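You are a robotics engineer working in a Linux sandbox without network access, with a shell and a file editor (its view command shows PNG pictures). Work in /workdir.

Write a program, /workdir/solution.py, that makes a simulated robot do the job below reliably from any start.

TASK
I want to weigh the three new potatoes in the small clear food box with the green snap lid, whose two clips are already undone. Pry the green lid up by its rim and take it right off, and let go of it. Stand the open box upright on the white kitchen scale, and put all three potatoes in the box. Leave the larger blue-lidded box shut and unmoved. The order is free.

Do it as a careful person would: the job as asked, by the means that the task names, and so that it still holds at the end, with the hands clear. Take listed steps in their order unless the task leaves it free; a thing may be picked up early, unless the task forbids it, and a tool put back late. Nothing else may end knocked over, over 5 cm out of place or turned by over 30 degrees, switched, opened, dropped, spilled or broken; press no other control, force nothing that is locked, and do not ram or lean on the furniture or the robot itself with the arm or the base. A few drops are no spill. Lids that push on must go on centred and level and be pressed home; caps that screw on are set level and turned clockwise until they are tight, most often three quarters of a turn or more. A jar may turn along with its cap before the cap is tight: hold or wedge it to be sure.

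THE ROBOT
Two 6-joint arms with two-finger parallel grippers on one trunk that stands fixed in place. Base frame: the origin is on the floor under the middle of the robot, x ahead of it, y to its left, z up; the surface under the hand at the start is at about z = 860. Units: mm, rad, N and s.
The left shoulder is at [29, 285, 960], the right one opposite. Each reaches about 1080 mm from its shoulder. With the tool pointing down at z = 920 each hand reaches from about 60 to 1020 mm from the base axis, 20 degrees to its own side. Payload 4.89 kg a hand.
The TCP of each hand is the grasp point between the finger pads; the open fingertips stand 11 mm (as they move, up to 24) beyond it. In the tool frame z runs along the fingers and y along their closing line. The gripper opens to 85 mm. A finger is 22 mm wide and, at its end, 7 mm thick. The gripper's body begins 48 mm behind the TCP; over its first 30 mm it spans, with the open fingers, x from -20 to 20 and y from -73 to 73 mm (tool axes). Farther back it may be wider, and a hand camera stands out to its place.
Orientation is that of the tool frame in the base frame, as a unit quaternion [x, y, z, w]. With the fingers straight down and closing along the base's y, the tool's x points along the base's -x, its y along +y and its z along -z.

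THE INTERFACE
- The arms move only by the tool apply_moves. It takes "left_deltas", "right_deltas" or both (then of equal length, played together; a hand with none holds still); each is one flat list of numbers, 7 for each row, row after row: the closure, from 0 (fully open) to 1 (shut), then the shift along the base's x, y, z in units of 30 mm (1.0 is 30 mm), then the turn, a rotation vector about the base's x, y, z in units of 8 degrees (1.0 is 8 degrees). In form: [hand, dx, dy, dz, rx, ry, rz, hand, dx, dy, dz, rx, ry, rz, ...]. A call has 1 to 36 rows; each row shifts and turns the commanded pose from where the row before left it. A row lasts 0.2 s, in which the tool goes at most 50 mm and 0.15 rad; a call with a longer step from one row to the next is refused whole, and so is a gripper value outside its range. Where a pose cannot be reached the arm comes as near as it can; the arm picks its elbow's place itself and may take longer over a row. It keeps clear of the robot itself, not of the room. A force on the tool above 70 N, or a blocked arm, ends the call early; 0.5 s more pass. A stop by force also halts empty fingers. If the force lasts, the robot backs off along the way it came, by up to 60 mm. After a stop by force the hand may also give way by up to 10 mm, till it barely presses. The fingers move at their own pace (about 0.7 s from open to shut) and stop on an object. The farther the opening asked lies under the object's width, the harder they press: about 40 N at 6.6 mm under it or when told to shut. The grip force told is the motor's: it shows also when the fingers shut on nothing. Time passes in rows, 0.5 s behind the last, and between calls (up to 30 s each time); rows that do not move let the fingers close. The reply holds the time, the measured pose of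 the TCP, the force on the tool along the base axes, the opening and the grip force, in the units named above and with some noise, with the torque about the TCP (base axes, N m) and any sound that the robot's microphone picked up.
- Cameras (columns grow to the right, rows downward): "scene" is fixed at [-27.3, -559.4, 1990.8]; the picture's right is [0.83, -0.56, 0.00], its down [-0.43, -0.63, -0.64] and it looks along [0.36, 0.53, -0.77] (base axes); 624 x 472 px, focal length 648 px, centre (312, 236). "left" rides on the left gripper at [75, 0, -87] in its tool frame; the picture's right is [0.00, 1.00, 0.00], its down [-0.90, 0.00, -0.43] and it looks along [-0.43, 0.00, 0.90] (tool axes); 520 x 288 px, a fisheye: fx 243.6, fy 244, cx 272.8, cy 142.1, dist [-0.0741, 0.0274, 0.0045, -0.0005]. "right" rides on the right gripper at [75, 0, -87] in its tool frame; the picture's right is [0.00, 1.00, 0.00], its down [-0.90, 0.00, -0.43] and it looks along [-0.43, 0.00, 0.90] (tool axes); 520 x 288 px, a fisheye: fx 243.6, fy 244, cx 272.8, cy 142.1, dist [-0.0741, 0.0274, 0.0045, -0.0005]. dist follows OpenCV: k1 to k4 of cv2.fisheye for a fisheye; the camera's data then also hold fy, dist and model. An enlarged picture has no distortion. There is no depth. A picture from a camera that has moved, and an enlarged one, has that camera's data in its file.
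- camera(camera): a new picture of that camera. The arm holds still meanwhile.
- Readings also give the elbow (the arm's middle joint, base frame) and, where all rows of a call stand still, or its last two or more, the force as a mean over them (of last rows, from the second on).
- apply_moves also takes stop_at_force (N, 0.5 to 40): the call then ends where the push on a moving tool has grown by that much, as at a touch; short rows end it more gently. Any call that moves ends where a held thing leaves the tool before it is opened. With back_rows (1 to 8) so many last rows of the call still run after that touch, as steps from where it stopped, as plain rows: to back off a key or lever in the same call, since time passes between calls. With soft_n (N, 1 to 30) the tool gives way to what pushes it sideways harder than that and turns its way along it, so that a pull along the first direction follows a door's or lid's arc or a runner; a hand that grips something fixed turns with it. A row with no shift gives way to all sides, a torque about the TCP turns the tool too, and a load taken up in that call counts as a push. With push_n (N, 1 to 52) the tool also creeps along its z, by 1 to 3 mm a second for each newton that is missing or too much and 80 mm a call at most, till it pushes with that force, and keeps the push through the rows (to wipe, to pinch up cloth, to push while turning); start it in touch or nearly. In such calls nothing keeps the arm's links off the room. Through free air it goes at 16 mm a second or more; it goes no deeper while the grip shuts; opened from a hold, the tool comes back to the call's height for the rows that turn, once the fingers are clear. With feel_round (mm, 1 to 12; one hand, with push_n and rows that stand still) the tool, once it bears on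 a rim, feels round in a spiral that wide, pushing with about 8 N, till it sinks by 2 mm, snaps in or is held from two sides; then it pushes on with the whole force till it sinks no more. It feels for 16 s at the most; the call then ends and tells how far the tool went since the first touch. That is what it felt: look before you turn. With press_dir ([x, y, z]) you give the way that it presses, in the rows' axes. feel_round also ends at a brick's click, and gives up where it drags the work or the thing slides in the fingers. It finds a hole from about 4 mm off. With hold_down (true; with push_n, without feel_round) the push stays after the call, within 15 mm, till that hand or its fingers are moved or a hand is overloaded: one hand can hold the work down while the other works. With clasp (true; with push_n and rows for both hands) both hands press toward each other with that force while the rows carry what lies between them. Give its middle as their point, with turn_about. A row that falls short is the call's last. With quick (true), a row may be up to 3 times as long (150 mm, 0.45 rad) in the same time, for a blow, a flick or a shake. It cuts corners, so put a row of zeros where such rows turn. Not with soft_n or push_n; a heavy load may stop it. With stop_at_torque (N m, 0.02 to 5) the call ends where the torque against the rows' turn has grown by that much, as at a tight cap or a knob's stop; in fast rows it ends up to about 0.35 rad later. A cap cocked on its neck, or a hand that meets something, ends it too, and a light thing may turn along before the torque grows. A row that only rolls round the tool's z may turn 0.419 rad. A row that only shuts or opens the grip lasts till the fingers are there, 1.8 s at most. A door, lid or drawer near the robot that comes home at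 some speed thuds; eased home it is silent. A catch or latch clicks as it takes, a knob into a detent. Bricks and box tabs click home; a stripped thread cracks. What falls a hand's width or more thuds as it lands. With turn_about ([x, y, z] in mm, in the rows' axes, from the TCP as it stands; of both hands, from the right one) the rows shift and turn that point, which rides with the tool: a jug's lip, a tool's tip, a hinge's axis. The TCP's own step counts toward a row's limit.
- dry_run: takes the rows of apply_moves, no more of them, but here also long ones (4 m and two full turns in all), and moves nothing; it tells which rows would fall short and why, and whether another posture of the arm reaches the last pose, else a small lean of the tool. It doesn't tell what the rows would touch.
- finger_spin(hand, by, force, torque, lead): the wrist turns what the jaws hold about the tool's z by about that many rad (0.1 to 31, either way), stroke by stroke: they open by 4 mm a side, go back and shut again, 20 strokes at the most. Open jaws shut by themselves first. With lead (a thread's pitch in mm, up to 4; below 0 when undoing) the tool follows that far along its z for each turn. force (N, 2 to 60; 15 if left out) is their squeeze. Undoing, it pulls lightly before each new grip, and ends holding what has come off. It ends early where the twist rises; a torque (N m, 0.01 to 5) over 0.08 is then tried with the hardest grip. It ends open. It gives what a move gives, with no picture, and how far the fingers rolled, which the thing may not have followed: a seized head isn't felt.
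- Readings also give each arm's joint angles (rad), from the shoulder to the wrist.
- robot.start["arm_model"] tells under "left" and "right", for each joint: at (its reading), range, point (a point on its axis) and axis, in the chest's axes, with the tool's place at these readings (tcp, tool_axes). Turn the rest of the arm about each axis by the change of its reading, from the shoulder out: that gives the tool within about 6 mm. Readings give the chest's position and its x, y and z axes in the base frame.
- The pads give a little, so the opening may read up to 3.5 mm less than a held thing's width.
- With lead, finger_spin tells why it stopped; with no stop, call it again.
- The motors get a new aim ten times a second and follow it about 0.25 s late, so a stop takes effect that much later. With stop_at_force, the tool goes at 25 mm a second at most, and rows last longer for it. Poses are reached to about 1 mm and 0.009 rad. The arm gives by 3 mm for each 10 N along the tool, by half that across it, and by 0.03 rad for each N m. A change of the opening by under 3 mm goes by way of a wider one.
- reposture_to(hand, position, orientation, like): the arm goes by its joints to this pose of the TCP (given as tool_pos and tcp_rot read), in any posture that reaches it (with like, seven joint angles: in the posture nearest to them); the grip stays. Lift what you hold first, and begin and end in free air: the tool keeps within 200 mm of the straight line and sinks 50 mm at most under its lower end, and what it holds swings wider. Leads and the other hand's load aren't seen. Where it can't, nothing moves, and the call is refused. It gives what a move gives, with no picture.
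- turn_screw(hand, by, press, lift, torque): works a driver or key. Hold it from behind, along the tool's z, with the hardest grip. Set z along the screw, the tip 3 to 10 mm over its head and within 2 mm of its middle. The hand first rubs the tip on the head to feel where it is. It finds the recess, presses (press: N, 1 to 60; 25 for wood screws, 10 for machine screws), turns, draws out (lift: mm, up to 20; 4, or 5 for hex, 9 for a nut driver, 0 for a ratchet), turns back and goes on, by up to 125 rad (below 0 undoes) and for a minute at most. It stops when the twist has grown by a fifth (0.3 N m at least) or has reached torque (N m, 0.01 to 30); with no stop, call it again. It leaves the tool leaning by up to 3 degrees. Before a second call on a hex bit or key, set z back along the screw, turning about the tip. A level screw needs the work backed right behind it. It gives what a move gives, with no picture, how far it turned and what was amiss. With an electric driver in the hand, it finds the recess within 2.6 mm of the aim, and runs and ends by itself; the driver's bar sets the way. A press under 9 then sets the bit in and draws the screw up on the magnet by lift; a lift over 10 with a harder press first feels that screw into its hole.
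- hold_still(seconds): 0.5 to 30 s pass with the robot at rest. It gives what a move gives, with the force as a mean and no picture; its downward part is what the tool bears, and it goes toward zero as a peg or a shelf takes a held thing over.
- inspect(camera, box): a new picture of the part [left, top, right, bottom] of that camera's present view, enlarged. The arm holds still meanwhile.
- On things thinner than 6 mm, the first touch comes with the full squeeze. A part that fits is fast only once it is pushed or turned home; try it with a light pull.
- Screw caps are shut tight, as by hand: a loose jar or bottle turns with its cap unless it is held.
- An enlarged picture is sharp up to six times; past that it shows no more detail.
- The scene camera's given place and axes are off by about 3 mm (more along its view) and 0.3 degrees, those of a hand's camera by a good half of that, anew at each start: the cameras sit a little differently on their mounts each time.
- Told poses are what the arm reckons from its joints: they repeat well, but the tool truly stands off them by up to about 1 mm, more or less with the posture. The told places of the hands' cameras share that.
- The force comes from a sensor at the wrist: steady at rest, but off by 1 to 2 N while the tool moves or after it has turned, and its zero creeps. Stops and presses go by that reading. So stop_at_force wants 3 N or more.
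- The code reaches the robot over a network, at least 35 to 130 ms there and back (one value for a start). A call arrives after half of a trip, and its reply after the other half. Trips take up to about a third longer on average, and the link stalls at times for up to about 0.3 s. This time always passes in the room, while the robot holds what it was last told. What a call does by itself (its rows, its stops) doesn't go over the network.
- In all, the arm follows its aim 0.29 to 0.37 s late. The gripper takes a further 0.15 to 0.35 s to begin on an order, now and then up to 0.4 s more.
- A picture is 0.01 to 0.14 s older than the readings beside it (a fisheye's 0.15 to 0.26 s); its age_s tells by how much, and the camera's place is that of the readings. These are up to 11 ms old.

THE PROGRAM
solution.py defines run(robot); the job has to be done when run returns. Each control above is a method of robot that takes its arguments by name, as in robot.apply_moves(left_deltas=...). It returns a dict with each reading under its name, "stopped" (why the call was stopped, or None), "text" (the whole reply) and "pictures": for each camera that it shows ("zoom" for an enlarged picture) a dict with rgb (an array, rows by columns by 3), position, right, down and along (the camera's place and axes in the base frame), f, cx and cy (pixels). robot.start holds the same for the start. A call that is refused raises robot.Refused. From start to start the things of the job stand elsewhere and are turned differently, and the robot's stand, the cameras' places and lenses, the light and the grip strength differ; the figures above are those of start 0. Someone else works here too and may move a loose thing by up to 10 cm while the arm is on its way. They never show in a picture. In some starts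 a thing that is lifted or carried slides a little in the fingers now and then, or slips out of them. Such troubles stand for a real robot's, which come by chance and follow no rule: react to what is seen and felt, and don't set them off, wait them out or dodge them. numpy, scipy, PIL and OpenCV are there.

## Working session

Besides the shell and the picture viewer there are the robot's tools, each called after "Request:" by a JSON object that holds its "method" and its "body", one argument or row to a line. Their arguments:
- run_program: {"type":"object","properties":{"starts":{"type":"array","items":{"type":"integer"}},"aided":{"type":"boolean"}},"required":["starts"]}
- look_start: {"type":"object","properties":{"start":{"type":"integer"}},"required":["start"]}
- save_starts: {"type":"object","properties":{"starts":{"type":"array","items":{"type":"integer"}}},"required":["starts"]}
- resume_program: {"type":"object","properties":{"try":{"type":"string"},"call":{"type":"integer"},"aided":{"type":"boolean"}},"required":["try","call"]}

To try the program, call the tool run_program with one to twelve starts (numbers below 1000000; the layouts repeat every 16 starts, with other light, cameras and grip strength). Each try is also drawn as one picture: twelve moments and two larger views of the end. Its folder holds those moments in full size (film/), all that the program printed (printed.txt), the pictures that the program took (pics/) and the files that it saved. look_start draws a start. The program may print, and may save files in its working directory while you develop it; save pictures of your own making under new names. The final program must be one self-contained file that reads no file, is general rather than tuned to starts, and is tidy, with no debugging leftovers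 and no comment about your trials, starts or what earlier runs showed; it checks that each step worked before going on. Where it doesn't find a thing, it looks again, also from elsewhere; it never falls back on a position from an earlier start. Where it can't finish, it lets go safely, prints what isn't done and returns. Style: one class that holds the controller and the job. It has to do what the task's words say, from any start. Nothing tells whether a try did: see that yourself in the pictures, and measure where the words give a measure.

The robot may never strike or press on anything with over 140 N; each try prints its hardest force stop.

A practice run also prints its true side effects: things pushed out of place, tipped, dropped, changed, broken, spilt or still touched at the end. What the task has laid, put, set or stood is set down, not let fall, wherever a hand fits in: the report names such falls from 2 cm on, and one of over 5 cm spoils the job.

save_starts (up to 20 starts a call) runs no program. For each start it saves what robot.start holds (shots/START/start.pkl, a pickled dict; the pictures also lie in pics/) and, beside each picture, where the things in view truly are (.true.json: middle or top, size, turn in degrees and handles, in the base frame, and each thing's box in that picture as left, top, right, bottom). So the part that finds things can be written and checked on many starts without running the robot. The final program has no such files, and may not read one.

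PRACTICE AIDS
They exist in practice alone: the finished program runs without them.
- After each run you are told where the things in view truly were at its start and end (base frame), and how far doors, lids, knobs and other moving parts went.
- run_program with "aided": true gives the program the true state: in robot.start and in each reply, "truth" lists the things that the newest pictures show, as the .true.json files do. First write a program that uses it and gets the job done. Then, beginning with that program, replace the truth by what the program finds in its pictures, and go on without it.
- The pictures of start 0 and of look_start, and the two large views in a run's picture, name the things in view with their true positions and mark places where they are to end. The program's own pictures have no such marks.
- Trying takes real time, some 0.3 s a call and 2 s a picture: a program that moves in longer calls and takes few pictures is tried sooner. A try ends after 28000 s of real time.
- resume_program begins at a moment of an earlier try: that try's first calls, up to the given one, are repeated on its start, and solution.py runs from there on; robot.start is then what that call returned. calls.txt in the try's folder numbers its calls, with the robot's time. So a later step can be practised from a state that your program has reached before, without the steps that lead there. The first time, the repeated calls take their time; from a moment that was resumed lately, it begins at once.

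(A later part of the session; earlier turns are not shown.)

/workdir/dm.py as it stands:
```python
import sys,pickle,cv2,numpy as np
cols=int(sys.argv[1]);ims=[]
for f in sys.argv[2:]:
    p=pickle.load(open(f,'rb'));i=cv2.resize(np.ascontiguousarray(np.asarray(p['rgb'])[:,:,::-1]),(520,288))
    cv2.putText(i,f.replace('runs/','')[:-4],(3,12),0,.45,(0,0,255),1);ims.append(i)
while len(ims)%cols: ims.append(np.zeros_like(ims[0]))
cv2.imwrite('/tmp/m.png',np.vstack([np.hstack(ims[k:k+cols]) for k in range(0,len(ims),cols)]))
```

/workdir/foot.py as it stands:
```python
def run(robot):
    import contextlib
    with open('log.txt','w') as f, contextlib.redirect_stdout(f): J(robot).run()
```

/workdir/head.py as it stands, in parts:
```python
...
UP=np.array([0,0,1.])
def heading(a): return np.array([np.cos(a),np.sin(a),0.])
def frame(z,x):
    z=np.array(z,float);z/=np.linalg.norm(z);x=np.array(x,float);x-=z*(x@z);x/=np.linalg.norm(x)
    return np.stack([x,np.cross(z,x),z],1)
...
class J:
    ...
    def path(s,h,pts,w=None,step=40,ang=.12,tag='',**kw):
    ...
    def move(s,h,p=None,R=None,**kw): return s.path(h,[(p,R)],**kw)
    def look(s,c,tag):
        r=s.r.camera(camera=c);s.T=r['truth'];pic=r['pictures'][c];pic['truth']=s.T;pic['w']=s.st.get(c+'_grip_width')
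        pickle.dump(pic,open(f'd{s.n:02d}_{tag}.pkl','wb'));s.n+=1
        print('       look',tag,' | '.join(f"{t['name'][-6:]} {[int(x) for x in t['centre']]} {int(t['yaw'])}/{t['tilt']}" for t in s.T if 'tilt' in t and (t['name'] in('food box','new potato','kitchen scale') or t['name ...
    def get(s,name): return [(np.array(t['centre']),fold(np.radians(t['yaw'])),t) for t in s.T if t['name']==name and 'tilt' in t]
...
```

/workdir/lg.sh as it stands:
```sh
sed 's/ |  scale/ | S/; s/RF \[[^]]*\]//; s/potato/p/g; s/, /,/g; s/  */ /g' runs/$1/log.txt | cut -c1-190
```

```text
truly, at the start (base frame, mm): food box middle [400.0, -100.0, 954.0], turned -180.0 degrees; kitchen scale pan top [588.0, 145.0, 878.0], turned -90.0 degrees; new potato middle [242.0, -27.0, 877.0], turned 144.0 degrees; food box top [400.0, -100.0, 928.0], turned -180.0 degrees; new potato middle [236.0, 165.0, 877.0], turned -40.0 degrees; new potato middle [383.0, 230.0, 876.0], turned -103.0 degrees; green-lidded food box clip middle [498.0, -100.0, 989.0], turned to 100.0 degrees (shut 0.0, open 100.0); lid middle [400.0, -100.0, 983.0], turned -180.0 degrees; measuring jug middle [535.0, -295.0, 932.0], turned -90.0 degrees; toaster lever middle [711.0, -130.0, 986.0], slid to -0.0 (shut 0.0, open 76.0); green-lidded food box clip middle [302.0, -100.0, 989.0], turned to 100.0 degrees (shut 0.0, open 100.0); sandwich box clip middle [495.0, -100.0, 912.0], turned to 0.0 degrees (shut 0.0, open 100.0); kitchen scale middle [570.0, 145.0, 869.0], turned -90.0 degrees; lid middle [400.0, -100.0, 919.0], turned -180.0 degrees; slice of bread middle [580.0, 366.0, 873.0]; toaster browning dial middle [602.0, -160.0, 898.0], turned to 100.0 degrees (shut 0.0, open 250.0)
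truly, at the end (base frame, mm): food box middle [401.0, -100.0, 954.0], turned -180.0 degrees; kitchen scale pan top [588.0, 145.0, 878.0], turned -90.0 degrees; new potato middle [242.0, -27.0, 877.0], turned 144.0 degrees; food box top [401.0, -100.0, 928.0], turned -180.0 degrees; new potato middle [236.0, 165.0, 877.0], turned -40.0 degrees; new potato middle [383.0, 230.0, 876.0], turned -103.0 degrees; lid middle [400.0, -100.0, 919.0], turned 180.0 degrees; lid middle [342.0, 384.0, 1034.0], turned -172.0 degrees; sandwich box middle [400.0, -100.0, 890.0], turned 180.0 degrees; green-lidded food box clip middle [245.0, 372.0, 1030.0], turned to 100.0 degrees (shut 0.0, open 100.0); green-lidded food box clip middle [438.0, 399.0, 1049.0], turned to 99.8 degrees (shut 0.0, open 100.0); sandwich box clip middle [495.0, -100.0, 912.0], turned to 0.0 degrees (shut 0.0, open 100.0); kitchen scale tare button middle [484.0, 90.0, 879.0], slid to -0.0 (shut 0.0, open 2.0); toaster cancel button middle [605.0, -100.0, 898.0], slid to -0.0 (shut 0.0, open 2.0); toaster browning dial middle [602.0, -160.0, 898.0], turned to 100.0 degrees (shut 0.0, open 250.0); measuring jug middle [535.0, -295.0, 932.0], turned -90.0 degrees
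truly, parts that move: green-lidded food box clip turns from 0 (shut) to 100 (open) degrees: 100 at the start, 100 to 100 on the way, 100 at the end; toaster lever slides from 0 (shut) to 76 (open) mm: -0 at the start, -0 to -0 on the way, -0 at the end; green-lidded food box clip turns from 0 (shut) to 100 (open) degrees: 100 at the start, 100 to 100 on the way, 100 at the end; sandwich box clip turns from 0 (shut) to 100 (open) degrees: 0 at the start, 0 to 0 on the way, 0 at the end; toaster browning dial turns from 0 (shut) to 250 (open) degrees: 100 at the start, 100 to 100 on the way, 100 at the end; toaster cancel button slides from 0 (shut) to 2 (open) mm: -0 at the start, -0 to -0 on the way, -0 at the end; sandwich box clip turns from 0 (shut) to 100 (open) degrees: 0 at the start, 0 to 0 on the way, 0 at the end; sandwich box clip turns from 0 (shut) to 100 (open) degrees: 0 at the start, 0 to 0 on the way, 0 at the end
Traceback (most recent call last):
  File "solution.py", line 130, in run
    with open('log.txt','w') as f, contextlib.redirect_stdout(f): J(robot).run()
                                                                  ~~~~~~~~~~~~^^
  File "solution.py", line 84, in run
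    assert not s.move('left',*pinch(o+UP*130,15),step=30,tag='carry');s.look('left','carry_l')
               ~~~~~~^^^^^^^^^^^^^^^^^^^^^^^^^^^^^^^^^^^^^^^^^^^^^^^^
  File "solution.py", line 32, in move
    def move(s,h,p=None,R=None,**kw): return s.path(h,[(p,R)],**kw)
                                             ~~~~~~^^^^^^^^^^^^^^^^
  File "solution.py", line 30, in path
    if np.linalg.norm(s.pose(h)[0]-s.aim[h][0])>9: print(s.st['text']);raise RuntimeError('short')
                                                                       ^^^^^^^^^^^^^^^^^^^^^^^^^^^
RuntimeError: short

start 9: the program crashed; ended at 37 s after 27 calls; force stops 0; side effects: food box is still touched; picture: runs/021_start9/film.png
truly, at the start (base frame, mm): food box middle [500.0, -200.0, 954.0], turned -180.0 degrees; kitchen scale pan top [688.0, 45.0, 878.0], turned -90.0 degrees; new potato middle [472.0, -64.0, 877.0], turned 135.0 degrees; new potato middle [401.0, 296.0, 877.0], turned -163.0 degrees; new potato middle [343.0, 198.0, 876.0], turned -5.0 degrees; green-lidded food box clip middle [402.0, -200.0, 989.0], turned to 100.0 degrees (shut 0.0, open 100.0); lid middle [500.0, -200.0, 983.0], turned -180.0 degrees; sandwich box clip middle [405.0, -200.0, 912.0], turned to 0.0 degrees (shut 0.0, open 100.0); green-lidded food box clip middle [598.0, -200.0, 989.0], turned to 100.0 degrees (shut 0.0, open 100.0); lid middle [500.0, -200.0, 919.0], turned -180.0 degrees
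truly, at the end (base frame, mm): food box middle [501.0, -200.0, 956.0], turned -179.0 degrees; kitchen scale pan top [688.0, 45.0, 878.0], turned -90.0 degrees; new potato middle [472.0, -64.0, 877.0], turned 135.0 degrees; food box top [501.0, -201.0, 930.0], turned -179.0 degrees; new potato middle [401.0, 296.0, 877.0], turned -163.0 degrees; new potato middle [343.0, 198.0, 876.0], turned -5.0 degrees; lid middle [500.0, -200.0, 919.0], turned 180.0 degrees; lid middle [503.0, -206.0, 994.0], turned -179.0 degrees; sandwich box middle [500.0, -200.0, 890.0], turned 180.0 degrees; green-lidded food box clip middle [406.0, -207.0, 1003.0], turned to 99.8 degrees (shut 0.0, open 100.0); green-lidded food box clip middle [601.0, -206.0, 996.0], turned to 99.8 degrees (shut 0.0, open 100.0); sandwich box clip middle [595.0, -200.0, 912.0], turned to 0.0 degrees (shut 0.0, open 100.0); kitchen scale tare button middle [584.0, -10.0, 879.0], slid to -0.0 (shut 0.0, open 2.0); toaster cancel button middle [705.0, -200.0, 898.0], slid to -0.0 (shut 0.0, open 2.0); toaster browning dial middle [702.0, -260.0, 898.0], turned to 100.0 degrees (shut 0.0, open 250.0); kitchen scale middle [670.0, 45.0, 869.0], turned -90.0 degrees
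truly, parts that move: green-lidded food box clip turns from 0 (shut) to 100 (open) degrees: 100 at the start, 99.9 to 100 on the way, 99.9 at the end; sandwich box clip turns from 0 (shut) to 100 (open) degrees: 0 at the start, 0 to 0 on the way, 0 at the end; green-lidded food box clip turns from 0 (shut) to 100 (open) degrees: 100 at the start, 99.9 to 100 on the way, 99.9 at the end; kitchen scale tare button slides from 0 (shut) to 2 (open) mm: -0 at the start, -0 to -0 on the way, -0 at the end; sandwich box clip turns from 0 (shut) to 100 (open) degrees: 0 at the start, 0 to 0 on the way, 0 at the end; sandwich box clip turns from 0 (shut) to 100 (open) degrees: 0 at the start, 0 to 0 on the way, 0 at the end; toaster cancel button slides from 0 (shut) to 2 (open) mm: -0 at the start, -0 to -0 on the way, -0 at the end; toaster browning dial turns from 0 (shut) to 250 (open) degrees: 100 at the start, 100 to 100 on the way, 100 at the end
Traceback (most recent call last):
  File "solution.py", line 130, in run
    with open('log.txt','w') as f, contextlib.redirect_stdout(f): J(robot).run()
                                                                  ~~~~~~~~~~~~^^
  File "solution.py", line 71, in run
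    assert not s.path('left',[pinch(o+UP*dz+v*dv+u*du,0) for dz,dv,du in((24,20,30),(100,20,30))],step=20,tag='up');s.look('right','up')
           ^^^^^^^^^^^^^^^^^^^^^^^^^^^^^^^^^^^^^^^^^^^^^^^^^^^^^^^^^^^^^^^^^^^^^^^^^^^^^^^^^^^^^^^^^^^^^^^^^^^^^^^^
AssertionError

start 10: the program ran to its end; ended at 190 s after 136 calls; force stops 0; side effects: none; picture: runs/021_start10/film.png
truly, at the start (base frame, mm): food box middle [500.0, -150.0, 954.0], turned 180.0 degrees; kitchen scale pan top [688.0, 95.0, 878.0], turned -90.0 degrees; new potato middle [362.0, -73.0, 877.0], turned -169.0 degrees; new potato middle [393.0, 218.0, 877.0], turned -146.0 degrees; new potato middle [509.0, 74.0, 876.0], turned -83.0 degrees; green-lidded food box clip middle [402.0, -150.0, 989.0], turned to 100.0 degrees (shut 0.0, open 100.0); lid middle [500.0, -150.0, 983.0], turned 180.0 degrees; green-lidded food box clip middle [598.0, -150.0, 989.0], turned to 100.0 degrees (shut 0.0, open 100.0); sandwich box clip middle [405.0, -150.0, 912.0], turned to 0.0 degrees (shut 0.0, open 100.0); lid middle [500.0, -150.0, 919.0], turned 180.0 degrees; sandwich box middle [500.0, -150.0, 890.0], turned 180.0 degrees; sandwich box clip middle [595.0, -150.0, 912.0], turned to 0.0 degrees (shut 0.0, open 100.0); measuring jug middle [635.0, -345.0, 932.0], turned -90.0 degrees
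truly, at the end (base frame, mm): food box middle [687.0, 93.0, 908.0], turned 180.0 degrees; kitchen scale pan top [688.0, 95.0, 878.0], turned -90.0 degrees; new potato middle [737.0, 89.0, 899.0], turned 91.0 degrees; food box top [687.0, 93.0, 882.0], turned 180.0 degrees; new potato middle [690.0, 88.0, 899.0], turned 90.0 degrees; new potato middle [639.0, 92.0, 899.0], turned -93.0 degrees; sandwich box clip middle [595.0, -150.0, 912.0], turned to 0.0 degrees (shut 0.0, open 100.0); rice jar lid middle [835.0, -25.0, 1002.0], turned 180.0 degrees; toaster lever middle [811.0, -180.0, 986.0], slid to -0.0 (shut 0.0, open 76.0); lid middle [500.0, -150.0, 919.0], turned 180.0 degrees; toaster browning dial middle [701.0, -210.0, 898.0], turned to 100.0 degrees (shut 0.0, open 250.0); kitchen scale tare button middle [584.0, 40.0, 879.0], slid to -0.0 (shut 0.0, open 2.0); sandwich box middle [500.0, -150.0, 890.0], turned 180.0 degrees; toaster middle [842.0, -180.0, 955.0], turned -90.0 degrees; rice jar middle [835.0, -25.0, 925.0], turned -90.0 degrees; sandwich box clip middle [405.0, -150.0, 912.0], turned to 0.0 degrees (shut 0.0, open 100.0)
truly, parts that move: green-lidded food box clip turns from 0 (shut) to 100 (open) degrees: 100 at the start, 99.9 to 100 on the way, 99.9 at the end; green-lidded food box clip turns from 0 (shut) to 100 (open) degrees: 100 at the start, 99.9 to 100 on the way, 99.9 at the end; sandwich box clip turns from 0 (shut) to 100 (open) degrees: 0 at the start, 0 to 0 on the way, 0 at the end; sandwich box clip turns from 0 (shut) to 100 (open) degrees: 0 at the start, 0 to 0 on the way, 0 at the end; kitchen scale tare button slides from 0 (shut) to 2 (open) mm: -0 at the start, -0 to -0 on the way, -0 at the end; toaster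 browning dial turns from 0 (shut) to 250 (open) degrees: 100 at the start, 100 to 100 on the way, 100 at the end; sandwich box clip turns from 0 (shut) to 100 (open) degrees: 0 at the start, 0 to 0 on the way, 0 at the end; green-lidded food box clip turns from 0 (shut) to 100 (open) degrees: 99.9 at the start, 99.9 to 99.9 on the way, 99.9 at the end

start 11: the program ran to its end; ended at 185 s after 136 calls; force stops 0; side effects: none; picture: runs/021_start11/film.png
truly, at the start (base frame, mm): food box middle [400.0, -150.0, 954.0], turned -180.0 degrees; kitchen scale pan top [588.0, 95.0, 878.0], turned -90.0 degrees; new potato middle [389.0, 175.0, 877.0], turned -30.0 degrees; new potato middle [283.0, 346.0, 877.0], turned 65.0 degrees; new potato middle [301.0, 47.0, 876.0], turned -21.0 degrees; green-lidded food box clip middle [498.0, -150.0, 989.0], turned to 100.0 degrees (shut 0.0, open 100.0); lid middle [400.0, -150.0, 983.0], turned -180.0 degrees; green-lidded food box clip middle [302.0, -150.0, 989.0], turned to 100.0 degrees (shut 0.0, open 100.0); lid middle [400.0, -150.0, 919.0], turned -180.0 degrees; sandwich box clip middle [495.0, -150.0, 912.0], turned to 0.0 degrees (shut 0.0, open 100.0); sandwich box clip middle [305.0, -150.0, 912.0], turned to 0.0 degrees (shut 0.0, open 100.0); sandwich box middle [400.0, -150.0, 890.0], turned -180.0 degrees; toaster lever middle [711.0, -180.0, 986.0], slid to -0.0 (shut 0.0, open 76.0); measuring jug middle [535.0, -345.0, 932.0], turned -90.0 degrees; toaster browning dial middle [602.0, -210.0, 898.0], turned to 100.0 degrees (shut 0.0, open 250.0); rice jar lid middle [735.0, -25.0, 1002.0], turned 180.0 degrees
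truly, at the end (base frame, mm): food box middle [589.0, 94.0, 908.0], turned 180.0 degrees; kitchen scale pan top [588.0, 95.0, 878.0], turned -90.0 degrees; new potato middle [550.0, 91.0, 899.0], turned -84.0 degrees; food box top [589.0, 94.0, 882.0], turned 180.0 degrees; new potato middle [589.0, 103.0, 899.0], turned -95.0 degrees; new potato middle [628.0, 94.0, 898.0], turned -93.0 degrees; sandwich box clip middle [495.0, -150.0, 912.0], turned to 0.0 degrees (shut 0.0, open 100.0); rice jar lid middle [735.0, -25.0, 1002.0], turned 180.0 degrees; toaster lever middle [711.0, -180.0, 986.0], slid to -0.0 (shut 0.0, open 76.0); lid middle [400.0, -150.0, 919.0], turned 180.0 degrees; toaster browning dial middle [602.0, -210.0, 898.0], turned to 100.0 degrees (shut 0.0, open 250.0); kitchen scale tare button middle [484.0, 40.0, 879.0], slid to -0.0 (shut 0.0, open 2.0); sandwich box middle [400.0, -150.0, 890.0], turned 180.0 degrees; toaster middle [742.0, -180.0, 955.0], turned -90.0 degrees; rice jar middle [735.0, -25.0, 925.0], turned -90.0 degrees; sandwich box clip middle [305.0, -150.0, 912.0], turned to 0.0 degrees (shut 0.0, open 100.0)
truly, parts that move: green-lidded food box clip turns from 0 (shut) to 100 (open) degrees: 100 at the start, 99.9 to 100 on the way, 99.9 at the end; green-lidded food box clip turns from 0 (shut) to 100 (open) degrees: 100 at the start, 99.9 to 100 on the way, 99.9 at the end; sandwich box clip turns from 0 (shut) to 100 (open) degrees: 0 at the start, 0 to 0 on the way, 0 at the end; sandwich box clip turns from 0 (shut) to 100 (open) degrees: 0 at the start, 0 to 0 on the way, 0 at the end; toaster lever slides from 0 (shut) to 76 (open) mm: -0 at the start, -0 to -0 on the way, -0 at the end; toaster browning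 dial turns from 0 (shut) to 250 (open) degrees: 100 at the start, 100 to 100 on the way, 100 at the end; kitchen scale tare button slides from 0 (shut) to 2 (open) mm: -0 at the start, -0 to -0 on the way, -0 at the end; sandwich box clip turns from 0 (shut) to 100 (open) degrees: 0 at the start, 0 to 0 on the way, 0 at the end

start 12: the program ran to its end; ended at 181 s after 136 calls; force stops 0; side effects: none; picture: runs/021_start12/film.png
truly, at the start (base frame, mm): food box middle [500.0, -150.0, 954.0], turned -180.0 degrees; kitchen scale pan top [688.0, 95.0, 878.0], turned -90.0 degrees; new potato middle [481.0, 28.0, 877.0], turned 97.0 degrees; new potato middle [343.0, -78.0, 877.0], turned 127.0 degrees; new potato middle [478.0, 276.0, 876.0], turned -55.0 degrees; green-lidded food box clip middle [402.0, -150.0, 989.0], turned to 100.0 degrees (shut 0.0, open 100.0); lid middle [500.0, -150.0, 983.0], turned -180.0 degrees; sandwich box clip middle [405.0, -150.0, 912.0], turned to 0.0 degrees (shut 0.0, open 100.0); green-lidded food box clip middle [598.0, -150.0, 989.0], turned to 100.0 degrees (shut 0.0, open 100.0); lid middle [500.0, -150.0, 919.0], turned -180.0 degrees; sandwich box middle [500.0, -150.0, 890.0], turned -180.0 degrees; sandwich box clip middle [595.0, -150.0, 912.0], turned to 0.0 degrees (shut 0.0, open 100.0)
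truly, at the end (base frame, mm): food box middle [693.0, 94.0, 908.0], turned -180.0 degrees; kitchen scale pan top [688.0, 95.0, 878.0], turned -90.0 degrees; new potato middle [652.0, 94.0, 899.0], turned 94.0 degrees; food box top [693.0, 94.0, 882.0], turned -180.0 degrees; new potato middle [736.0, 92.0, 899.0], turned 49.0 degrees; new potato middle [692.0, 89.0, 898.0], turned -97.0 degrees; sandwich box clip middle [595.0, -150.0, 912.0], turned to 0.0 degrees (shut 0.0, open 100.0); rice jar lid middle [835.0, -25.0, 1002.0], turned 180.0 degrees; toaster lever middle [811.0, -180.0, 986.0], slid to -0.0 (shut 0.0, open 76.0); lid middle [500.0, -150.0, 919.0], turned -180.0 degrees; toaster cancel button middle [705.0, -150.0, 898.0], slid to -0.0 (shut 0.0, open 2.0); toaster browning dial middle [702.0, -210.0, 898.0], turned to 100.0 degrees (shut 0.0, open 250.0); kitchen scale tare button middle [584.0, 40.0, 879.0], slid to -0.0 (shut 0.0, open 2.0); sandwich box middle [500.0, -150.0, 890.0], turned -180.0 degrees; toaster middle [842.0, -180.0, 955.0], turned -90.0 degrees; rice jar middle [835.0, -25.0, 925.0], turned -90.0 degrees
truly, parts that move: green-lidded food box clip turns from 0 (shut) to 100 (open) degrees: 100 at the start, 99.9 to 100 on the way, 99.9 at the end; sandwich box clip turns from 0 (shut) to 100 (open) degrees: 0 at the start, 0 to 0 on the way, 0 at the end; green-lidded food box clip turns from 0 (shut) to 100 (open) degrees: 100 at the start, 99.9 to 100 on the way, 99.9 at the end; sandwich box clip turns from 0 (shut) to 100 (open) degrees: 0 at the start, 0 to 0 on the way, 0 at the end; kitchen scale tare button slides from 0 (shut) to 2 (open) mm: -0 at the start, -0 to -0 on the way, -0 at the end; toaster cancel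 button slides from 0 (shut) to 2 (open) mm: -0 at the start, -0 to -0 on the way, -0 at the end; toaster browning dial turns from 0 (shut) to 250 (open) degrees: 100 at the start, 100 to 100 on the way, 100 at the end; tea drawer slides from 0 (shut) to 420 (open) mm: 0 at the start, 0 to 0 on the way, 0 at the end

start 13: the program ran to its end; ended at 180 s after 137 calls; force stops 0; side effects: none; picture: runs/021_start13/film.png
truly, at the start (base frame, mm): food box middle [500.0, -200.0, 954.0], turned 180.0 degrees; kitchen scale pan top [688.0, 45.0, 878.0], turned -90.0 degrees; new potato middle [443.0, -7.0, 877.0], turned -150.0 degrees; new potato middle [412.0, 193.0, 877.0], turned -37.0 degrees; new potato middle [638.0, -130.0, 876.0], turned -126.0 degrees; lid middle [500.0, -200.0, 983.0], turned 180.0 degrees; green-lidded food box clip middle [598.0, -200.0, 989.0], turned to 100.0 degrees (shut 0.0, open 100.0); green-lidded food box clip middle [402.0, -200.0, 989.0], turned to 100.0 degrees (shut 0.0, open 100.0); measuring jug middle [635.0, -395.0, 932.0], turned -90.0 degrees; lid middle [500.0, -200.0, 919.0], turned 180.0 degrees; sandwich box clip middle [595.0, -200.0, 912.0], turned to 0.0 degrees (shut 0.0, open 100.0); sandwich box clip middle [405.0, -200.0, 912.0], turned to 0.0 degrees (shut 0.0, open 100.0); toaster browning dial middle [701.0, -260.0, 898.0], turned to 100.0 degrees (shut 0.0, open 250.0); sandwich box middle [500.0, -200.0, 890.0], turned 180.0 degrees; toaster lever middle [811.0, -230.0, 986.0], slid to -0.0 (shut 0.0, open 76.0); mug middle [810.0, -375.0, 907.0], turned 0.0 degrees
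truly, at the end (base frame, mm): food box middle [693.0, 45.0, 908.0], turned -180.0 degrees; kitchen scale pan top [688.0, 45.0, 878.0], turned -90.0 degrees; new potato middle [651.0, 47.0, 899.0], turned 93.0 degrees; food box top [693.0, 45.0, 882.0], turned -180.0 degrees; new potato middle [693.0, 53.0, 900.0], turned -82.0 degrees; new potato middle [732.0, 46.0, 898.0], turned 141.0 degrees; sandwich box clip middle [595.0, -200.0, 912.0], turned to 0.0 degrees (shut 0.0, open 100.0); rice jar lid middle [835.0, -75.0, 1002.0], turned 180.0 degrees; lid middle [500.0, -200.0, 919.0], turned 180.0 degrees; toaster lever middle [811.0, -230.0, 986.0], slid to -0.0 (shut 0.0, open 76.0); kitchen scale tare button middle [584.0, -10.0, 879.0], slid to -0.0 (shut 0.0, open 2.0); toaster browning dial middle [701.0, -260.0, 898.0], turned to 100.0 degrees (shut 0.0, open 250.0); sandwich box middle [500.0, -200.0, 890.0], turned 180.0 degrees; toaster middle [842.0, -230.0, 955.0], turned -90.0 degrees; rice jar middle [835.0, -75.0, 925.0], turned -90.0 degrees; sandwich box clip middle [405.0, -200.0, 912.0], turned to 0.0 degrees (shut 0.0, open 100.0)
truly, parts that move: green-lidded food box clip turns from 0 (shut) to 100 (open) degrees: 100 at the start, 99.9 to 100 on the way, 99.9 at the end; green-lidded food box clip turns from 0 (shut) to 100 (open) degrees: 100 at the start, 99.9 to 100 on the way, 99.9 at the end; sandwich box clip turns from 0 (shut) to 100 (open) degrees: 0 at the start, 0 to 0 on the way, 0 at the end; sandwich box clip turns from 0 (shut) to 100 (open) degrees: 0 at the start, 0 to 0 on the way, 0 at the end; toaster browning dial turns from 0 (shut) to 250 (open) degrees: 100 at the start, 100 to 100 on the way, 100 at the end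; toaster lever slides from 0 (shut) to 76 (open) mm: -0 at the start, -0 to -0 on the way, -0 at the end; kitchen scale tare button slides from 0 (shut) to 2 (open) mm: -0 at the start, -0 to -0 on the way, -0 at the end; sandwich box clip turns from 0 (shut) to 100 (open) degrees: 0 at the start, 0 to 0 on the way, 0 at the end
```

```bash
cd /workdir; for i in 4 7 9 0 6 10 12 13 1; do echo "== $i"; sed 's/ |  scale[^|]*//; s/potato \[[^|]*| //g; s/, /,/g; s/  */ /g' runs/021_start$i/log.txt | awk '/ pinch /{f=1} f{print} / off l/{exit}' | cut -c1-150; done; sh lg.sh 021_start8 | awk '/ up l/{f=1} f' | grep -v "^left_[tfwge]\|^right\|^chest\|look" | cut -c1-250
```

```text
== 4
 29.2 pinch l [505.4,-37.3,986.6] F [3.4,1.4,2.9] w 18.0 21.1 [-0.14 -0.25 -2.3 ] RF [-0.5,0.3,-0.9] 
 30.6 pop l [505.0,-37.4,991.2] F [2.6,2.1,-0.1] w 18.0 20.9 [-0.31 -0.29 -2.43] RF [-0.5,0.0,0.9] pop 
 look pop od box [500,-100,954] 180/0 | lid [500,-100,985] 180/3
 32.6 l [504.6,-33.8,984.1] F [3.5,1.5,-4.7] w 16.8 21.3 [ 1.45 -0.2 -1.02] RF [-0.4,0.7,4.3] 
 34.2 slide l [504.2,-28.6,984.9] F [1.8,-10.8,-2.9] w 16.8 20.3 [ 1.5 -0.2 -0.98] RF [1.2,12.3,1.9] 
 36.3 off l [503.7,-19.9,1004.8] F [0.5,-13.1,-2.6] w 16.8 20.9 [ 0.62 -0.14 -1.62] RF [2.8,13.9,1.8] 
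== 7
 31.1 pinch l [504.8,-37.3,987.1] F [-0.2,-5.2,5.2] w 17.9 25.3 [-0.14 -0.25 -2.3 ] RF [-0.2,0.6,-0.1] 
 32.5 pop l [504.9,-37.8,990.3] F [-0.6,-5.2,-3.6] w 18.2 26.1 [-0.29 -0.29 -2.42] RF [0.4,0.0,3.2] 
 look pop od box [501,-100,956] 180/1 | lid [500,-100,985] 180/1
 34.6 l [504.7,-34.0,983.8] F [-1.5,-5.4,-2.6] w 16.7 25.8 [ 1.46 -0.2 -1.01] RF [1.0,-0.6,2.8] pop 
 36.2 slide l [504.1,-28.6,984.4] F [-3.5,-18.4,-1.3] w 16.7 26.0 [ 1.51 -0.2 -0.98] RF [1.6,12.2,0.5] 
 38.2 off l [503.4,-20.7,1003.8] F [-3.6,-19.8,-2.5] w 16.7 25.9 [ 0.65 -0.14 -1.6 ] RF [3.6,14.2,2.4] 
== 9
 29.0 pinch l [505.3,-137.3,987.3] F [-2.6,1.1,-0.5] w 18.0 24.8 [ 0.07 -0.41 -1.99] RF [0.2,0.5,-0.2] 
 30.4 pop l [505.5,-137.5,989.6] F [-3.1,-0.4,-6.2] w 18.0 25.1 [-0.05 -0.43 -2.07] RF [0.0,2.0,2.3] 
 look pop od box [501,-200,955] -180/1 | lid [500,-201,984] -180/1
 32.4 l [505.6,-134.5,984.9] F [-4.0,1.4,-3.3] w 17.3 7.7 [ 1.08 -0.38 -1.28] RF [0.7,-0.1,-0.2] pop 
 33.9 slide l [504.2,-129.2,984.9] F [-2.2,-10.1,-4.0] w 16.9 24.5 [ 1.09 -0.38 -1.28] RF [-1.4,10.4,1.2] 
 35.8 off l [503.1,-120.7,1004.7] F [-4.8,-14.9,-7.1] w 16.6 25.0 [ 0.62 -0.34 -1.58] RF [1.6,16.6,2.8] 
== 0
 28.1 pinch l [505.3,-36.8,987.1] F [-0.9,0.0,1.7] w 17.9 39.7 [-0.17 -0.24 -2.33] RF [0.3,0.1,-0.2] 
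 29.7 pop l [505.1,-37.4,989.7] F [-1.0,-1.4,-5.5] w 17.9 39.6 [-0.3 -0.28 -2.43] RF [0.4,1.7,2.2] 
 look pop od box [500,-100,955] 180/1 | lid [500,-101,984] 180/1
 31.8 l [504.6,-34.0,984.4] F [-0.1,0.7,-4.2] w 17.2 40.0 [ 1.48 -0.21 -1. ] RF [-0.6,-1.0,0.5] pop 
 33.4 slide l [505.2,-25.1,984.9] F [-1.2,-0.1,-1.4] w 17.2 40.1 [ 1.56 -0.19 -0.94] RF [0.8,-0.2,0.4] 
 35.4 off l [504.8,-14.9,1005.4] F [-1.0,0.3,-1.9] w 17.2 39.6 [ 0.66 -0.13 -1.59] RF [0.5,0.2,-0.8] 
== 6
 28.5 pinch l [505.4,-87.2,986.6] F [1.7,2.8,5.5] w 17.9 27.0 [-0. -0.33 -2.11] RF [0.5,0.4,0.4] 
 30.0 pop l [505.0,-86.9,991.3] F [2.4,2.7,2.5] w 17.9 26.4 [-0.16 -0.36 -2.22] RF [-0.3,0.1,0.3] pop 
 look pop od box [500,-150,954] -180/0 | lid [500,-150,985] -180/3
 32.0 l [505.1,-84.7,984.4] F [2.8,2.0,1.5] w 17.1 27.1 [ 1.22 -0.3 -1.19] RF [-1.2,0.1,0.7] 
 33.4 slide l [504.8,-75.7,984.8] F [2.2,2.8,3.4] w 17.1 26.2 [ 1.26 -0.28 -1.16] RF [-1.1,0.1,0.2] 
 35.3 off l [505.0,-65.9,1005.2] F [1.9,2.6,3.1] w 17.1 26.6 [ 0.67 -0.23 -1.56] RF [-0.5,0.5,-0.1] 
== 10
 28.6 pinch l [504.8,-87.2,986.5] F [2.9,2.0,-0.2] w 18.0 27.7 [-0.01 -0.33 -2.12] RF [-0.5,0.4,-1.0] 
 29.9 pop l [505.0,-87.6,989.9] F [1.7,0.3,-7.8] w 18.0 27.5 [-0.14 -0.36 -2.21] RF [0.4,1.6,2.8] 
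 look pop od box [500,-150,956] 180/1 | lid [500,-150,985] 180/1
 31.9 l [505.1,-84.3,985.0] F [3.3,3.4,-5.3] w 17.2 27.8 [ 1.21 -0.29 -1.19] RF [-0.3,-0.2,0.9] 
 33.2 slide l [505.1,-75.3,985.7] F [3.0,2.0,-2.9] w 17.2 27.4 [ 1.25 -0.28 -1.16] RF [0.0,0.2,-0.7] 
 35.1 off l [505.2,-65.1,1005.2] F [2.3,1.6,-2.8] w 17.2 27.9 [ 0.66 -0.24 -1.58] RF [-0.2,0.1,-0.3] 
== 12
 26.3 pinch l [504.6,-86.7,986.8] F [-2.0,0.9,0.9] w 17.9 23.5 [ 0.01 -0.33 -2.1 ] RF [-0.1,0.3,-0.3] 
 27.5 pop l [505.1,-87.8,989.7] F [-2.1,1.9,-6.8] w 17.9 24.3 [-0.13 -0.36 -2.2 ] RF [-0.2,-0.9,3.2] 
 look pop od box [501,-151,955] -180/1 | lid [500,-151,984] -180/2
 29.4 l [504.9,-84.2,984.3] F [-3.7,0.6,-5.2] w 16.9 23.6 [ 1.22 -0.29 -1.19] RF [0.3,0.3,1.2] 
 30.6 slide l [504.2,-78.8,984.8] F [-1.6,-8.9,-6.5] w 16.9 24.4 [ 1.25 -0.29 -1.17] RF [-0.6,9.6,2.5] 
 32.4 off l [505.3,-65.7,1005.4] F [-2.4,1.1,-2.1] w 16.9 23.9 [ 0.67 -0.23 -1.56] RF [-0.6,0.7,3.9] 
== 13
 27.2 pinch l [504.8,-136.8,986.3] F [-1.1,-1.7,-0.1] w 17.9 22.5 [ 0.09 -0.41 -1.97] RF [-0.2,-0.8,-0.6] 
 28.5 pop l [504.8,-137.3,991.5] F [-1.2,-1.1,-2.2] w 17.9 22.0 [-0.08 -0.44 -2.09] RF [0.4,-0.6,-0.3] pop 
 look pop od box [500,-200,954] 180/0 | lid [500,-201,985] 180/3
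 30.4 l [505.1,-134.8,984.5] F [-2.9,-1.8,-4.3] w 17.2 21.6 [ 1.07 -0.38 -1.29] RF [0.5,-0.4,0.6] 
 31.8 slide l [505.2,-125.3,985.1] F [-1.6,-2.1,-2.6] w 17.2 22.2 [ 1.09 -0.36 -1.28] RF [-0.5,-0.9,0.9] 
 33.6 off l [505.1,-115.7,1005.6] F [-1.1,-1.8,-2.6] w 16.8 21.6 [ 0.63 -0.33 -1.57] RF [-0.2,-0.5,-0.1] 
== 1
 29.6 pinch l [423.6,-116.9,986.3] F [2.1,3.6,-1.8] w 18.0 36.8 [-0.01 -0.3 -2.15] RF [-0.1,-0.2,-0.7] 
 30.9 pop l [423.6,-116.6,991.0] F [1.6,2.4,-3.1] w 18.0 36.7 [-0.15 -0.34 -2.26] RF [0.4,-0.1,0.9] pop 
 look pop od box [411,-179,955] 173/0 | lid [411,-179,985] 173/3
 33.0 l [423.8,-113.9,984.3] F [1.8,2.9,-7.3] w 16.8 37.0 [ 1.27 -0.27 -1.17] RF [1.0,0.2,3.4] 
 34.6 slide l [425.6,-105.5,985.5] F [1.8,3.6,-3.1] w 16.8 37.2 [ 1.34 -0.26 -1.12] RF [0.9,-0.2,0.6] 
 36.5 off l [426.8,-95.3,1005.5] F [2.3,3.5,-3.4] w 16.8 37.3 [ 0.7 -0.2 -1.56] RF [0.1,-0.3,0.1] 
 39.3 up l [434.8,-15.6,1083.9] F [-4.3,-0.3,-0.9] w 17.1 37.0 [ 0.52 -0.15 -1.57] 
spot (30.2,array([290.,380.]))
 41.2 repo l [443.1,82.5,1083.3] F [-6.0,-0.7,-0.6] w 17.1 37.1 [ 0.46 0.53 -1.57] 
[-0.012,0.361,0.0,1.669,0.463,0.532,-1.573]
 44.5 carry l [332.3,437.6,1026.2] F [18.6,14.8,0.9] w 21.3 36.8 [ 0.79 1.34 -1.5 ] 
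clock: 44.5
left_joint angles: [-0.834,0.14,0.0,1.96,0.787,1.337,-1.501]
left joints allow a turn about the tool's z of: [1.396,-4.538]
the left upper arm leant on something,up to 40 N
hardest press of base,trunk or arm so far: 35 N
```

```bash
cd /workdir; python3 - <<'E'
import pickle,glob,numpy as np
for d in sorted(glob.glob('runs/02[01]_start*')):
    seen={}
    for f in sorted(glob.glob(d+'/d*.pkl')):
        for t in pickle.load(open(f,'rb'))['truth']:
            if t['name'] in('new potato','kitchen scale') and 'centre' in t and t['centre'][2]<885: seen.setdefault((t['name'][:3],*np.round(np.array(t['centre'][:2])/3).astype(int).tolist()),f[-16:])
    print(d,len(seen))
E
sed -n 17,24p runs/021_start4/calls.txt
cat > e13.py <<'E'
    def tr(s,tag):
        r=s.r.camera(camera='right');T=r['truth']
        print('   ',tag,[(t['name'][-4:],t['centre'],t.get('tilt'),t.get('foot_top_z')) for t in T if 'centre' in t and (t['name']=='food box' or t['name']=='lid' and t['size'][0]<180)])
    def run(s):
        c=np.array([500,-100,924.]);u,v,a=heading(0),heading(np.pi/2),0;s.b=(c,u,v,a);s.w={'left':0,'right':0}
        def side(pitch): return frame(-v*np.cos(np.radians(pitch))-UP*np.sin(np.radians(pitch)),-u)
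        def pinch(o,pitch,depth=8):
            R=side(pitch);return o+R[:,2]*(depth-24)+R[:,1]*8.7*np.sign(R[2,1]),R
        o=c+v*49+UP*51+u*5;s.aim['left']=pinch(o+UP*4.5,13)
        for dz,dv,p in ((4.5,0,5),(3.5,0,0),(3.5,0,-6.5),(2,0,-6.5),(0,0,-6.5),(0,2,-6.5),(2,2,-6.5),(2,4,-6.5),(2,6,-6.5),(2,9,-6.5),(2,0,-6.5),(2,0,-9),(2,3,-9),(2,6,-9),(2,9,-9)):
            s.path('left',[pinch(o+UP*dz+v*dv,p)],step=2,ang=.06,tag=str((dz,dv,p)));s.tr('')
            if (dz,dv,p) in((3.5,0,-6.5),(2,6,-6.5),(2,6,-9)): s.look('left','l')
E
cat head.py e13.py foot.py > solution.py
```

```text
runs/020_start5 4
runs/021_start0 4
runs/021_start1 4
runs/021_start10 4
runs/021_start11 4
runs/021_start12 4
runs/021_start13 4
runs/021_start2 4
runs/021_start4 4
runs/021_start6 4
runs/021_start7 4
runs/021_start8 4
runs/021_start9 4
17 25.8 s camera
18 27.8 s apply_moves
19 29.2 s apply_moves
20 30.6 s apply_moves
21 30.7 s camera
22 32.6 s apply_moves
23 34.2 s apply_moves
24 36.3 s apply_moves
```

Request:
{"method": "resume_program", "body": {
  "try": "021_start4",
  "call": 20,
  "aided": true
}}

```text
start 4: the program ran to its end; ended at 50 s after 33 calls; force stops 0; side effects: food box is still touched; food box/cap is still touched; picture: runs/022_start4/film.png
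truly, at the start (base frame, mm): food box middle [500.0, -100.0, 954.0], turned 180.0 degrees; kitchen scale pan top [688.0, 145.0, 878.0], turned -90.0 degrees; new potato middle [358.0, -68.0, 877.0], turned -123.0 degrees; food box top [500.0, -100.0, 928.0], turned 180.0 degrees; new potato middle [436.0, 256.0, 877.0], turned 95.0 degrees; new potato middle [332.0, 252.0, 876.0], turned -146.0 degrees; green-lidded food box clip middle [402.0, -100.0, 989.0], turned to 100.0 degrees (shut 0.0, open 100.0); lid middle [500.0, -100.0, 983.0], turned 180.0 degrees; kitchen scale tare button middle [584.0, 90.0, 879.0], slid to -0.0 (shut 0.0, open 2.0); green-lidded food box clip middle [598.0, -100.0, 989.0], turned to 100.0 degrees (shut 0.0, open 100.0); sandwich box clip middle [405.0, -100.0, 912.0], turned to 0.0 degrees (shut 0.0, open 100.0); kitchen scale middle [670.0, 145.0, 869.0], turned -90.0 degrees; lid middle [500.0, -100.0, 919.0], turned 180.0 degrees; slice of bread middle [680.0, 366.0, 873.0]; bread plate middle [680.0, 365.0, 870.0], turned 180.0 degrees; sandwich box middle [500.0, -100.0, 890.0], turned 180.0 degrees
truly, at the end (base frame, mm): food box middle [500.0, -95.0, 955.0], turned -179.0 degrees; kitchen scale pan top [688.0, 145.0, 878.0], turned -90.0 degrees; new potato middle [358.0, -68.0, 877.0], turned -123.0 degrees; food box top [500.0, -95.0, 929.0], turned -179.0 degrees; new potato middle [436.0, 256.0, 877.0], turned 95.0 degrees; new potato middle [332.0, 252.0, 876.0], turned -146.0 degrees; lid middle [500.0, -100.0, 919.0], turned 180.0 degrees; lid middle [500.0, -94.0, 989.0], turned -179.0 degrees; sandwich box clip middle [405.0, -100.0, 912.0], turned to 0.0 degrees (shut 0.0, open 100.0); green-lidded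 food box clip middle [402.0, -94.0, 994.0], turned to 99.8 degrees (shut 0.0, open 100.0); sandwich box middle [500.0, -100.0, 890.0], turned 180.0 degrees; green-lidded food box clip middle [598.0, -92.0, 994.0], turned to 99.8 degrees (shut 0.0, open 100.0); sandwich box clip middle [595.0, -100.0, 912.0], turned to 0.0 degrees (shut 0.0, open 100.0); kitchen scale tare button middle [584.0, 90.0, 879.0], slid to -0.0 (shut 0.0, open 2.0); toaster browning dial middle [701.0, -160.0, 898.0], turned to 100.0 degrees (shut 0.0, open 250.0); measuring jug middle [635.0, -295.0, 932.0], turned -90.0 degrees
truly, parts that move: green-lidded food box clip turns from 0 (shut) to 100 (open) degrees: 100 at the start, 99.9 to 100 on the way, 99.9 at the end; kitchen scale tare button slides from 0 (shut) to 2 (open) mm: -0 at the start, -0 to -0 on the way, -0 at the end; green-lidded food box clip turns from 0 (shut) to 100 (open) degrees: 100 at the start, 99.9 to 100 on the way, 99.9 at the end; sandwich box clip turns from 0 (shut) to 100 (open) degrees: 0 at the start, 0 to 0 on the way, 0 at the end; sandwich box clip turns from 0 (shut) to 100 (open) degrees: 0 at the start, 0 to 0 on the way, 0 at the end; sandwich box clip turns from 0 (shut) to 100 (open) degrees: 0 at the start, 0 to 0 on the way, 0 at the end; toaster browning dial turns from 0 (shut) to 250 (open) degrees: 100 at the start, 100 to 100 on the way, 100 at the end; tea drawer slides from 0 (shut) to 420 (open) mm: 0 at the start, 0 to 0 on the way, 0 at the end
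```

```bash
cd /workdir; sed 's/, /,/g; s/  */ /g; s/\.0//g' runs/022_start4/log.txt | grep -v look | cut -c1-170; python3 dm.py 3 runs/022_start4/d*.pkl; python3 -c "
import cv2
i=cv2.imread('/tmp/m.png');import numpy as np
cv2.imwrite('/tmp/m.png',np.hstack([cv2.resize(i[:,k*520+200:k*520+360],None,fx=3,fy=3,interpolation=cv2.INTER_CUBIC) for k in range(3)]))"
```

```text
 31.9 (4.5,0,5) l [505.1,-36,988.8] F [3.2,1.6,0] w 17.1 20.7 [ 0.15 -0.2 -24] RF [-0.4,-0.6,0.5] 
 [(' box',[500,-100,954],0,[924,985]),('lid',[500,-100,988],1,[979,996])]
 33.2 (3.5,0,0) l [504.7,-34.9,986.3] F [3.1,1.3,-0.3] w 17.1 20.6 [ 0.71 -0.17 -1.58] RF [-0.3,-0.3,0.6] 
 [(' box',[500,-100,955],0,[924,985]),('lid',[500,-99,988],3,[977,999])]
 34.5 (3.5,0,-6.5) l [504.7,-33.5,984] F [3.2,0.6,-2.7] w 16.8 20.7 [ 1.43 -0.2 -13] RF [0.7,0.3,2.2] 
 [(' box',[500,-99,955],0,[924,986]),('lid',[500,-99,989],4,[976,1001])]
 35.7 (2,0,-6.5) l [504.6,-34,983.5] F [3.5,1.2,-1.3] w 16.8 20.5 [ 1.45 -0.2 -12] RF [0.3,0.5,0.5] 
 [(' box',[500,-100,955],0,[924,985]),('lid',[500,-99,988],4,[976,1000])]
 36.8 (0,0,-6.5) l [504.9,-34.5,982.7] F [2.7,4.4,5.2] w 16.8 20.5 [ 1.48 -0.2 -1. ] RF [1.1,-2.4,-0.8] 
 [(' box',[500,-100,954],0,[924,985]),('lid',[500,-99,988],4,[975,1000])]
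 37.9 (0,2,-6.5) l [505.1,-33.6,982.7] F [2,-0.6,3.6] w 16.8 20.5 [ 1.49 -0.2 -0.99] RF [0.9,0.7,-0.6] 
 [(' box',[500,-99,954],0,[924,985]),('lid',[500,-98,988],4,[975,1000])]
 38.9 (2,2,-6.5) l [504.4,-33.2,983.3] F [3.6,-1.4,-1.2] w 16.8 20.7 [ 1.47 -0.2 -11] RF [0,2.6,0.1] 
 [(' box',[500,-99,955],0,[924,985]),('lid',[500,-98,988],4,[976,1001])]
 40.2 (2,4,-6.5) l [504.6,-32.3,982.7] F [2.7,-4.2,0.1] w 16.8 21.3 [ 1.48 -0.2 -1. ] RF [0.4,4.7,-0.7] 
 [(' box',[500,-98,954],0,[924,985]),('lid',[500,-97,988],4,[975,1000])]
 41.3 (2,6,-6.5) l [504,-31,983.2] F [3.1,-7.1,-0.6] w 16.8 21 [ 1.48 -0.2 -1. ] RF [0,7.7,-0.3] 
 [(' box',[500,-97,955],0,[924,985]),('lid',[500,-96,988],4,[976,1001])]
 42.7 (2,9,-6.5) l [504.3,-29,982.8] F [1.7,-11.6,0.5] w 16.8 20.7 [ 1.5 -0.2 -0.99] RF [1.6,12.9,-0.4] 
 [(' box',[500,-95,955],0,[924,985]),('lid',[500,-94,988],4,[976,1001])]
 44.5 (2,0,-6.5) l [505,-34.4,983.1] F [2.8,3.1,0.8] w 16.8 20.9 [ 1.47 -0.2 -1. ] RF [0.8,-1.2,-0.4] 
 [(' box',[500,-100,954],0,[924,985]),('lid',[500,-99,988],4,[976,1000])]
 45.6 (2,0,-9) l [504.8,-33.8,982] F [2.9,2.6,-0.8] w 16.8 20.3 [ 1.66 -0.22 -0.88] RF [0.4,-1,0.4] 
 [(' box',[500,-100,954],0,[924,985]),('lid',[500,-99,988],5,[976,1001])]
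 46.9 (2,3,-9) l [504.5,-32.1,982.4] F [2.3,-2.7,-1.1] w 16.8 20.2 [ 1.68 -0.23 -0.87] RF [0.9,3.7,0.2] 
 [(' box',[501,-98,955],0,[924,985]),('lid',[500,-97,989],5,[976,1001])]
 48.2 (2,6,-9) l [504.2,-30.6,981.9] F [2.9,-7,-0.1] w 16.8 20 [ 1.69 -0.23 -0.86] RF [0.5,7.5,-0.1] 
 [(' box',[500,-97,955],0,[924,985]),('lid',[500,-95,989],5,[976,1001])]
 49.5 (2,9,-9) l [503.9,-28.7,982.1] F [2.4,-10.4,-0.1] w 16.8 20.7 [ 1.71 -0.23 -0.85] RF [0.7,11.9,-0.3] 
 [(' box',[500,-95,955],0,[924,986]),('lid',[500,-94,989],5,[976,1002])]
```

View /tmp/m.png

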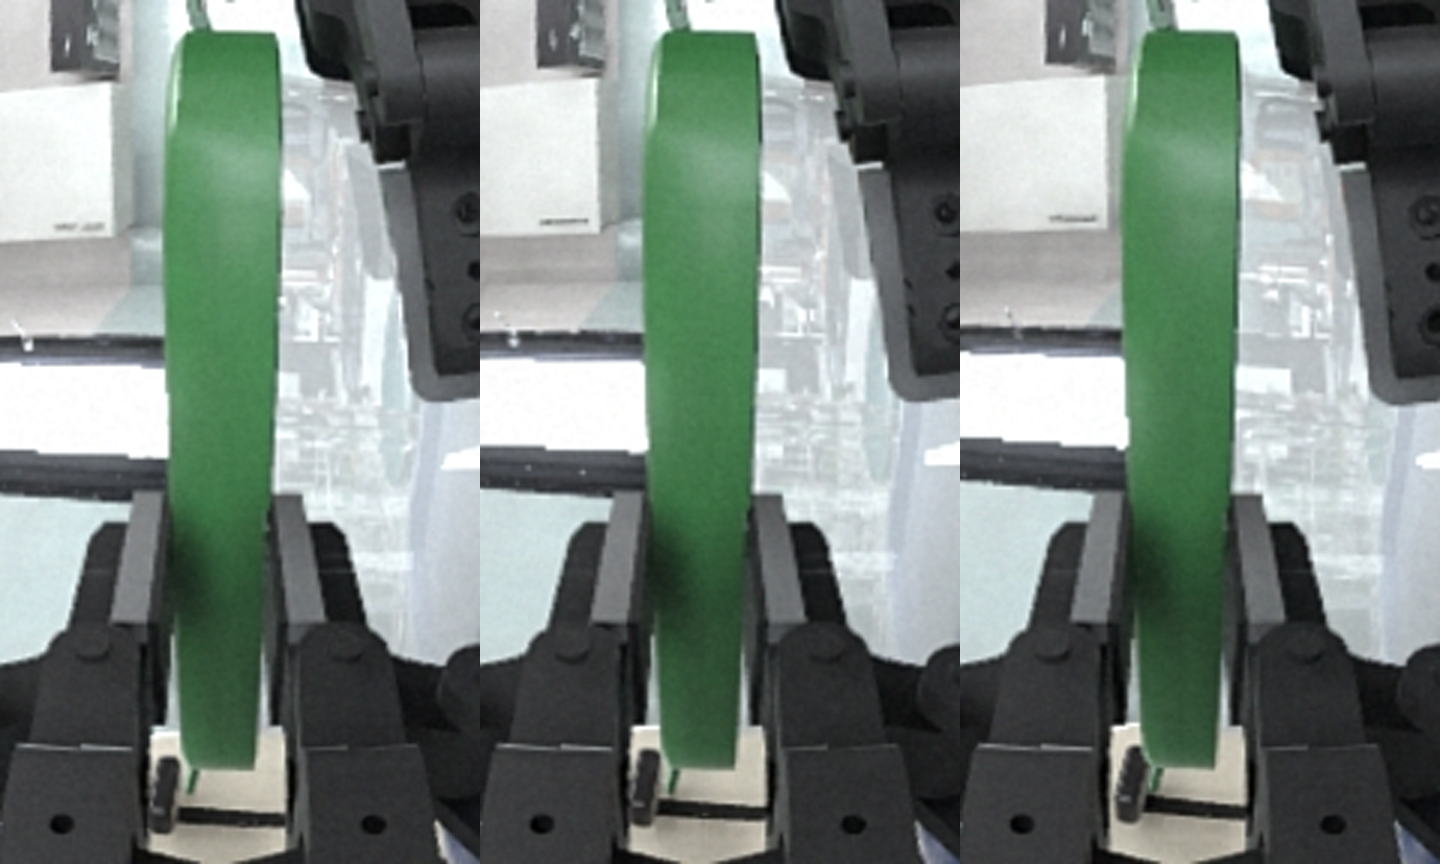

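```bash
cd /workdir; cat > e13.py <<'E'
    def log(s,h,tag): pass
    def tr(s,tag):
        r=s.r.camera(camera='right');T=r['truth']
        print('   ',tag,s.st['left_grip_width'],s.st['right_ft_force'],s.st.get('heard',''),[(t['centre'],t.get('tilt')) for t in T if 'centre' in t and (t['name']=='food box' or t['name']=='lid' and t['size'][0]<180)])
    def run(s):
        c=np.array([500,-100,924.]);u,v,a=heading(0),heading(np.pi/2),0;s.b=(c,u,v,a);s.w={'left':32,'right':0}
        def side(pitch): return frame(-v*np.cos(np.radians(pitch))-UP*np.sin(np.radians(pitch)),-u)
        def pinch(o,pitch,depth=None):
            R=side(pitch);return o+R[:,2]*((D if depth is None else depth)-24)+R[:,1]*8.7*np.sign(R[2,1]),R
        o=c+v*49+UP*51+u*5;s.aim['left']=pinch(o,10,8)
        out=[]
        for d in range(8,17):
            s.path('left',[pinch(o,10,d)]*4);out.append((d,s.st['right_ft_force'][1],s.st['left_ft_force'][1],s.st['left_tool_pos'][1]))
        print(out)
        for D in (6,5,4,7,8,3):
            print('D',D);s.path('left',[pinch(o,10)],w=32,step=4);s.move('left',w=0);s.tr('pinch')
            if s.st['left_grip_width']<10:continue
            for dz in(4.5,6,7.5):
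                s.path('left',[pinch(o+UP*dz,13)],step=2);s.tr(f'pop{dz}')
                if s.st.get('heard') or s.st['right_ft_force'][2]<1:break
            s.path('left',[pinch(o+UP*3.5,-6.5)],ang=.06);s.tr('back');s.path('left',[pinch(o+UP*3.5+v*7,-6.5)],step=3);s.tr('slide')
            s.path('left',[pinch(o+UP*3.5,-6.5),pinch(o+UP*2,8)],step=3,ang=.06);s.move('left',w=32)
E
cat head.py e13.py foot.py > solution.py
```

```text
(no output)
```

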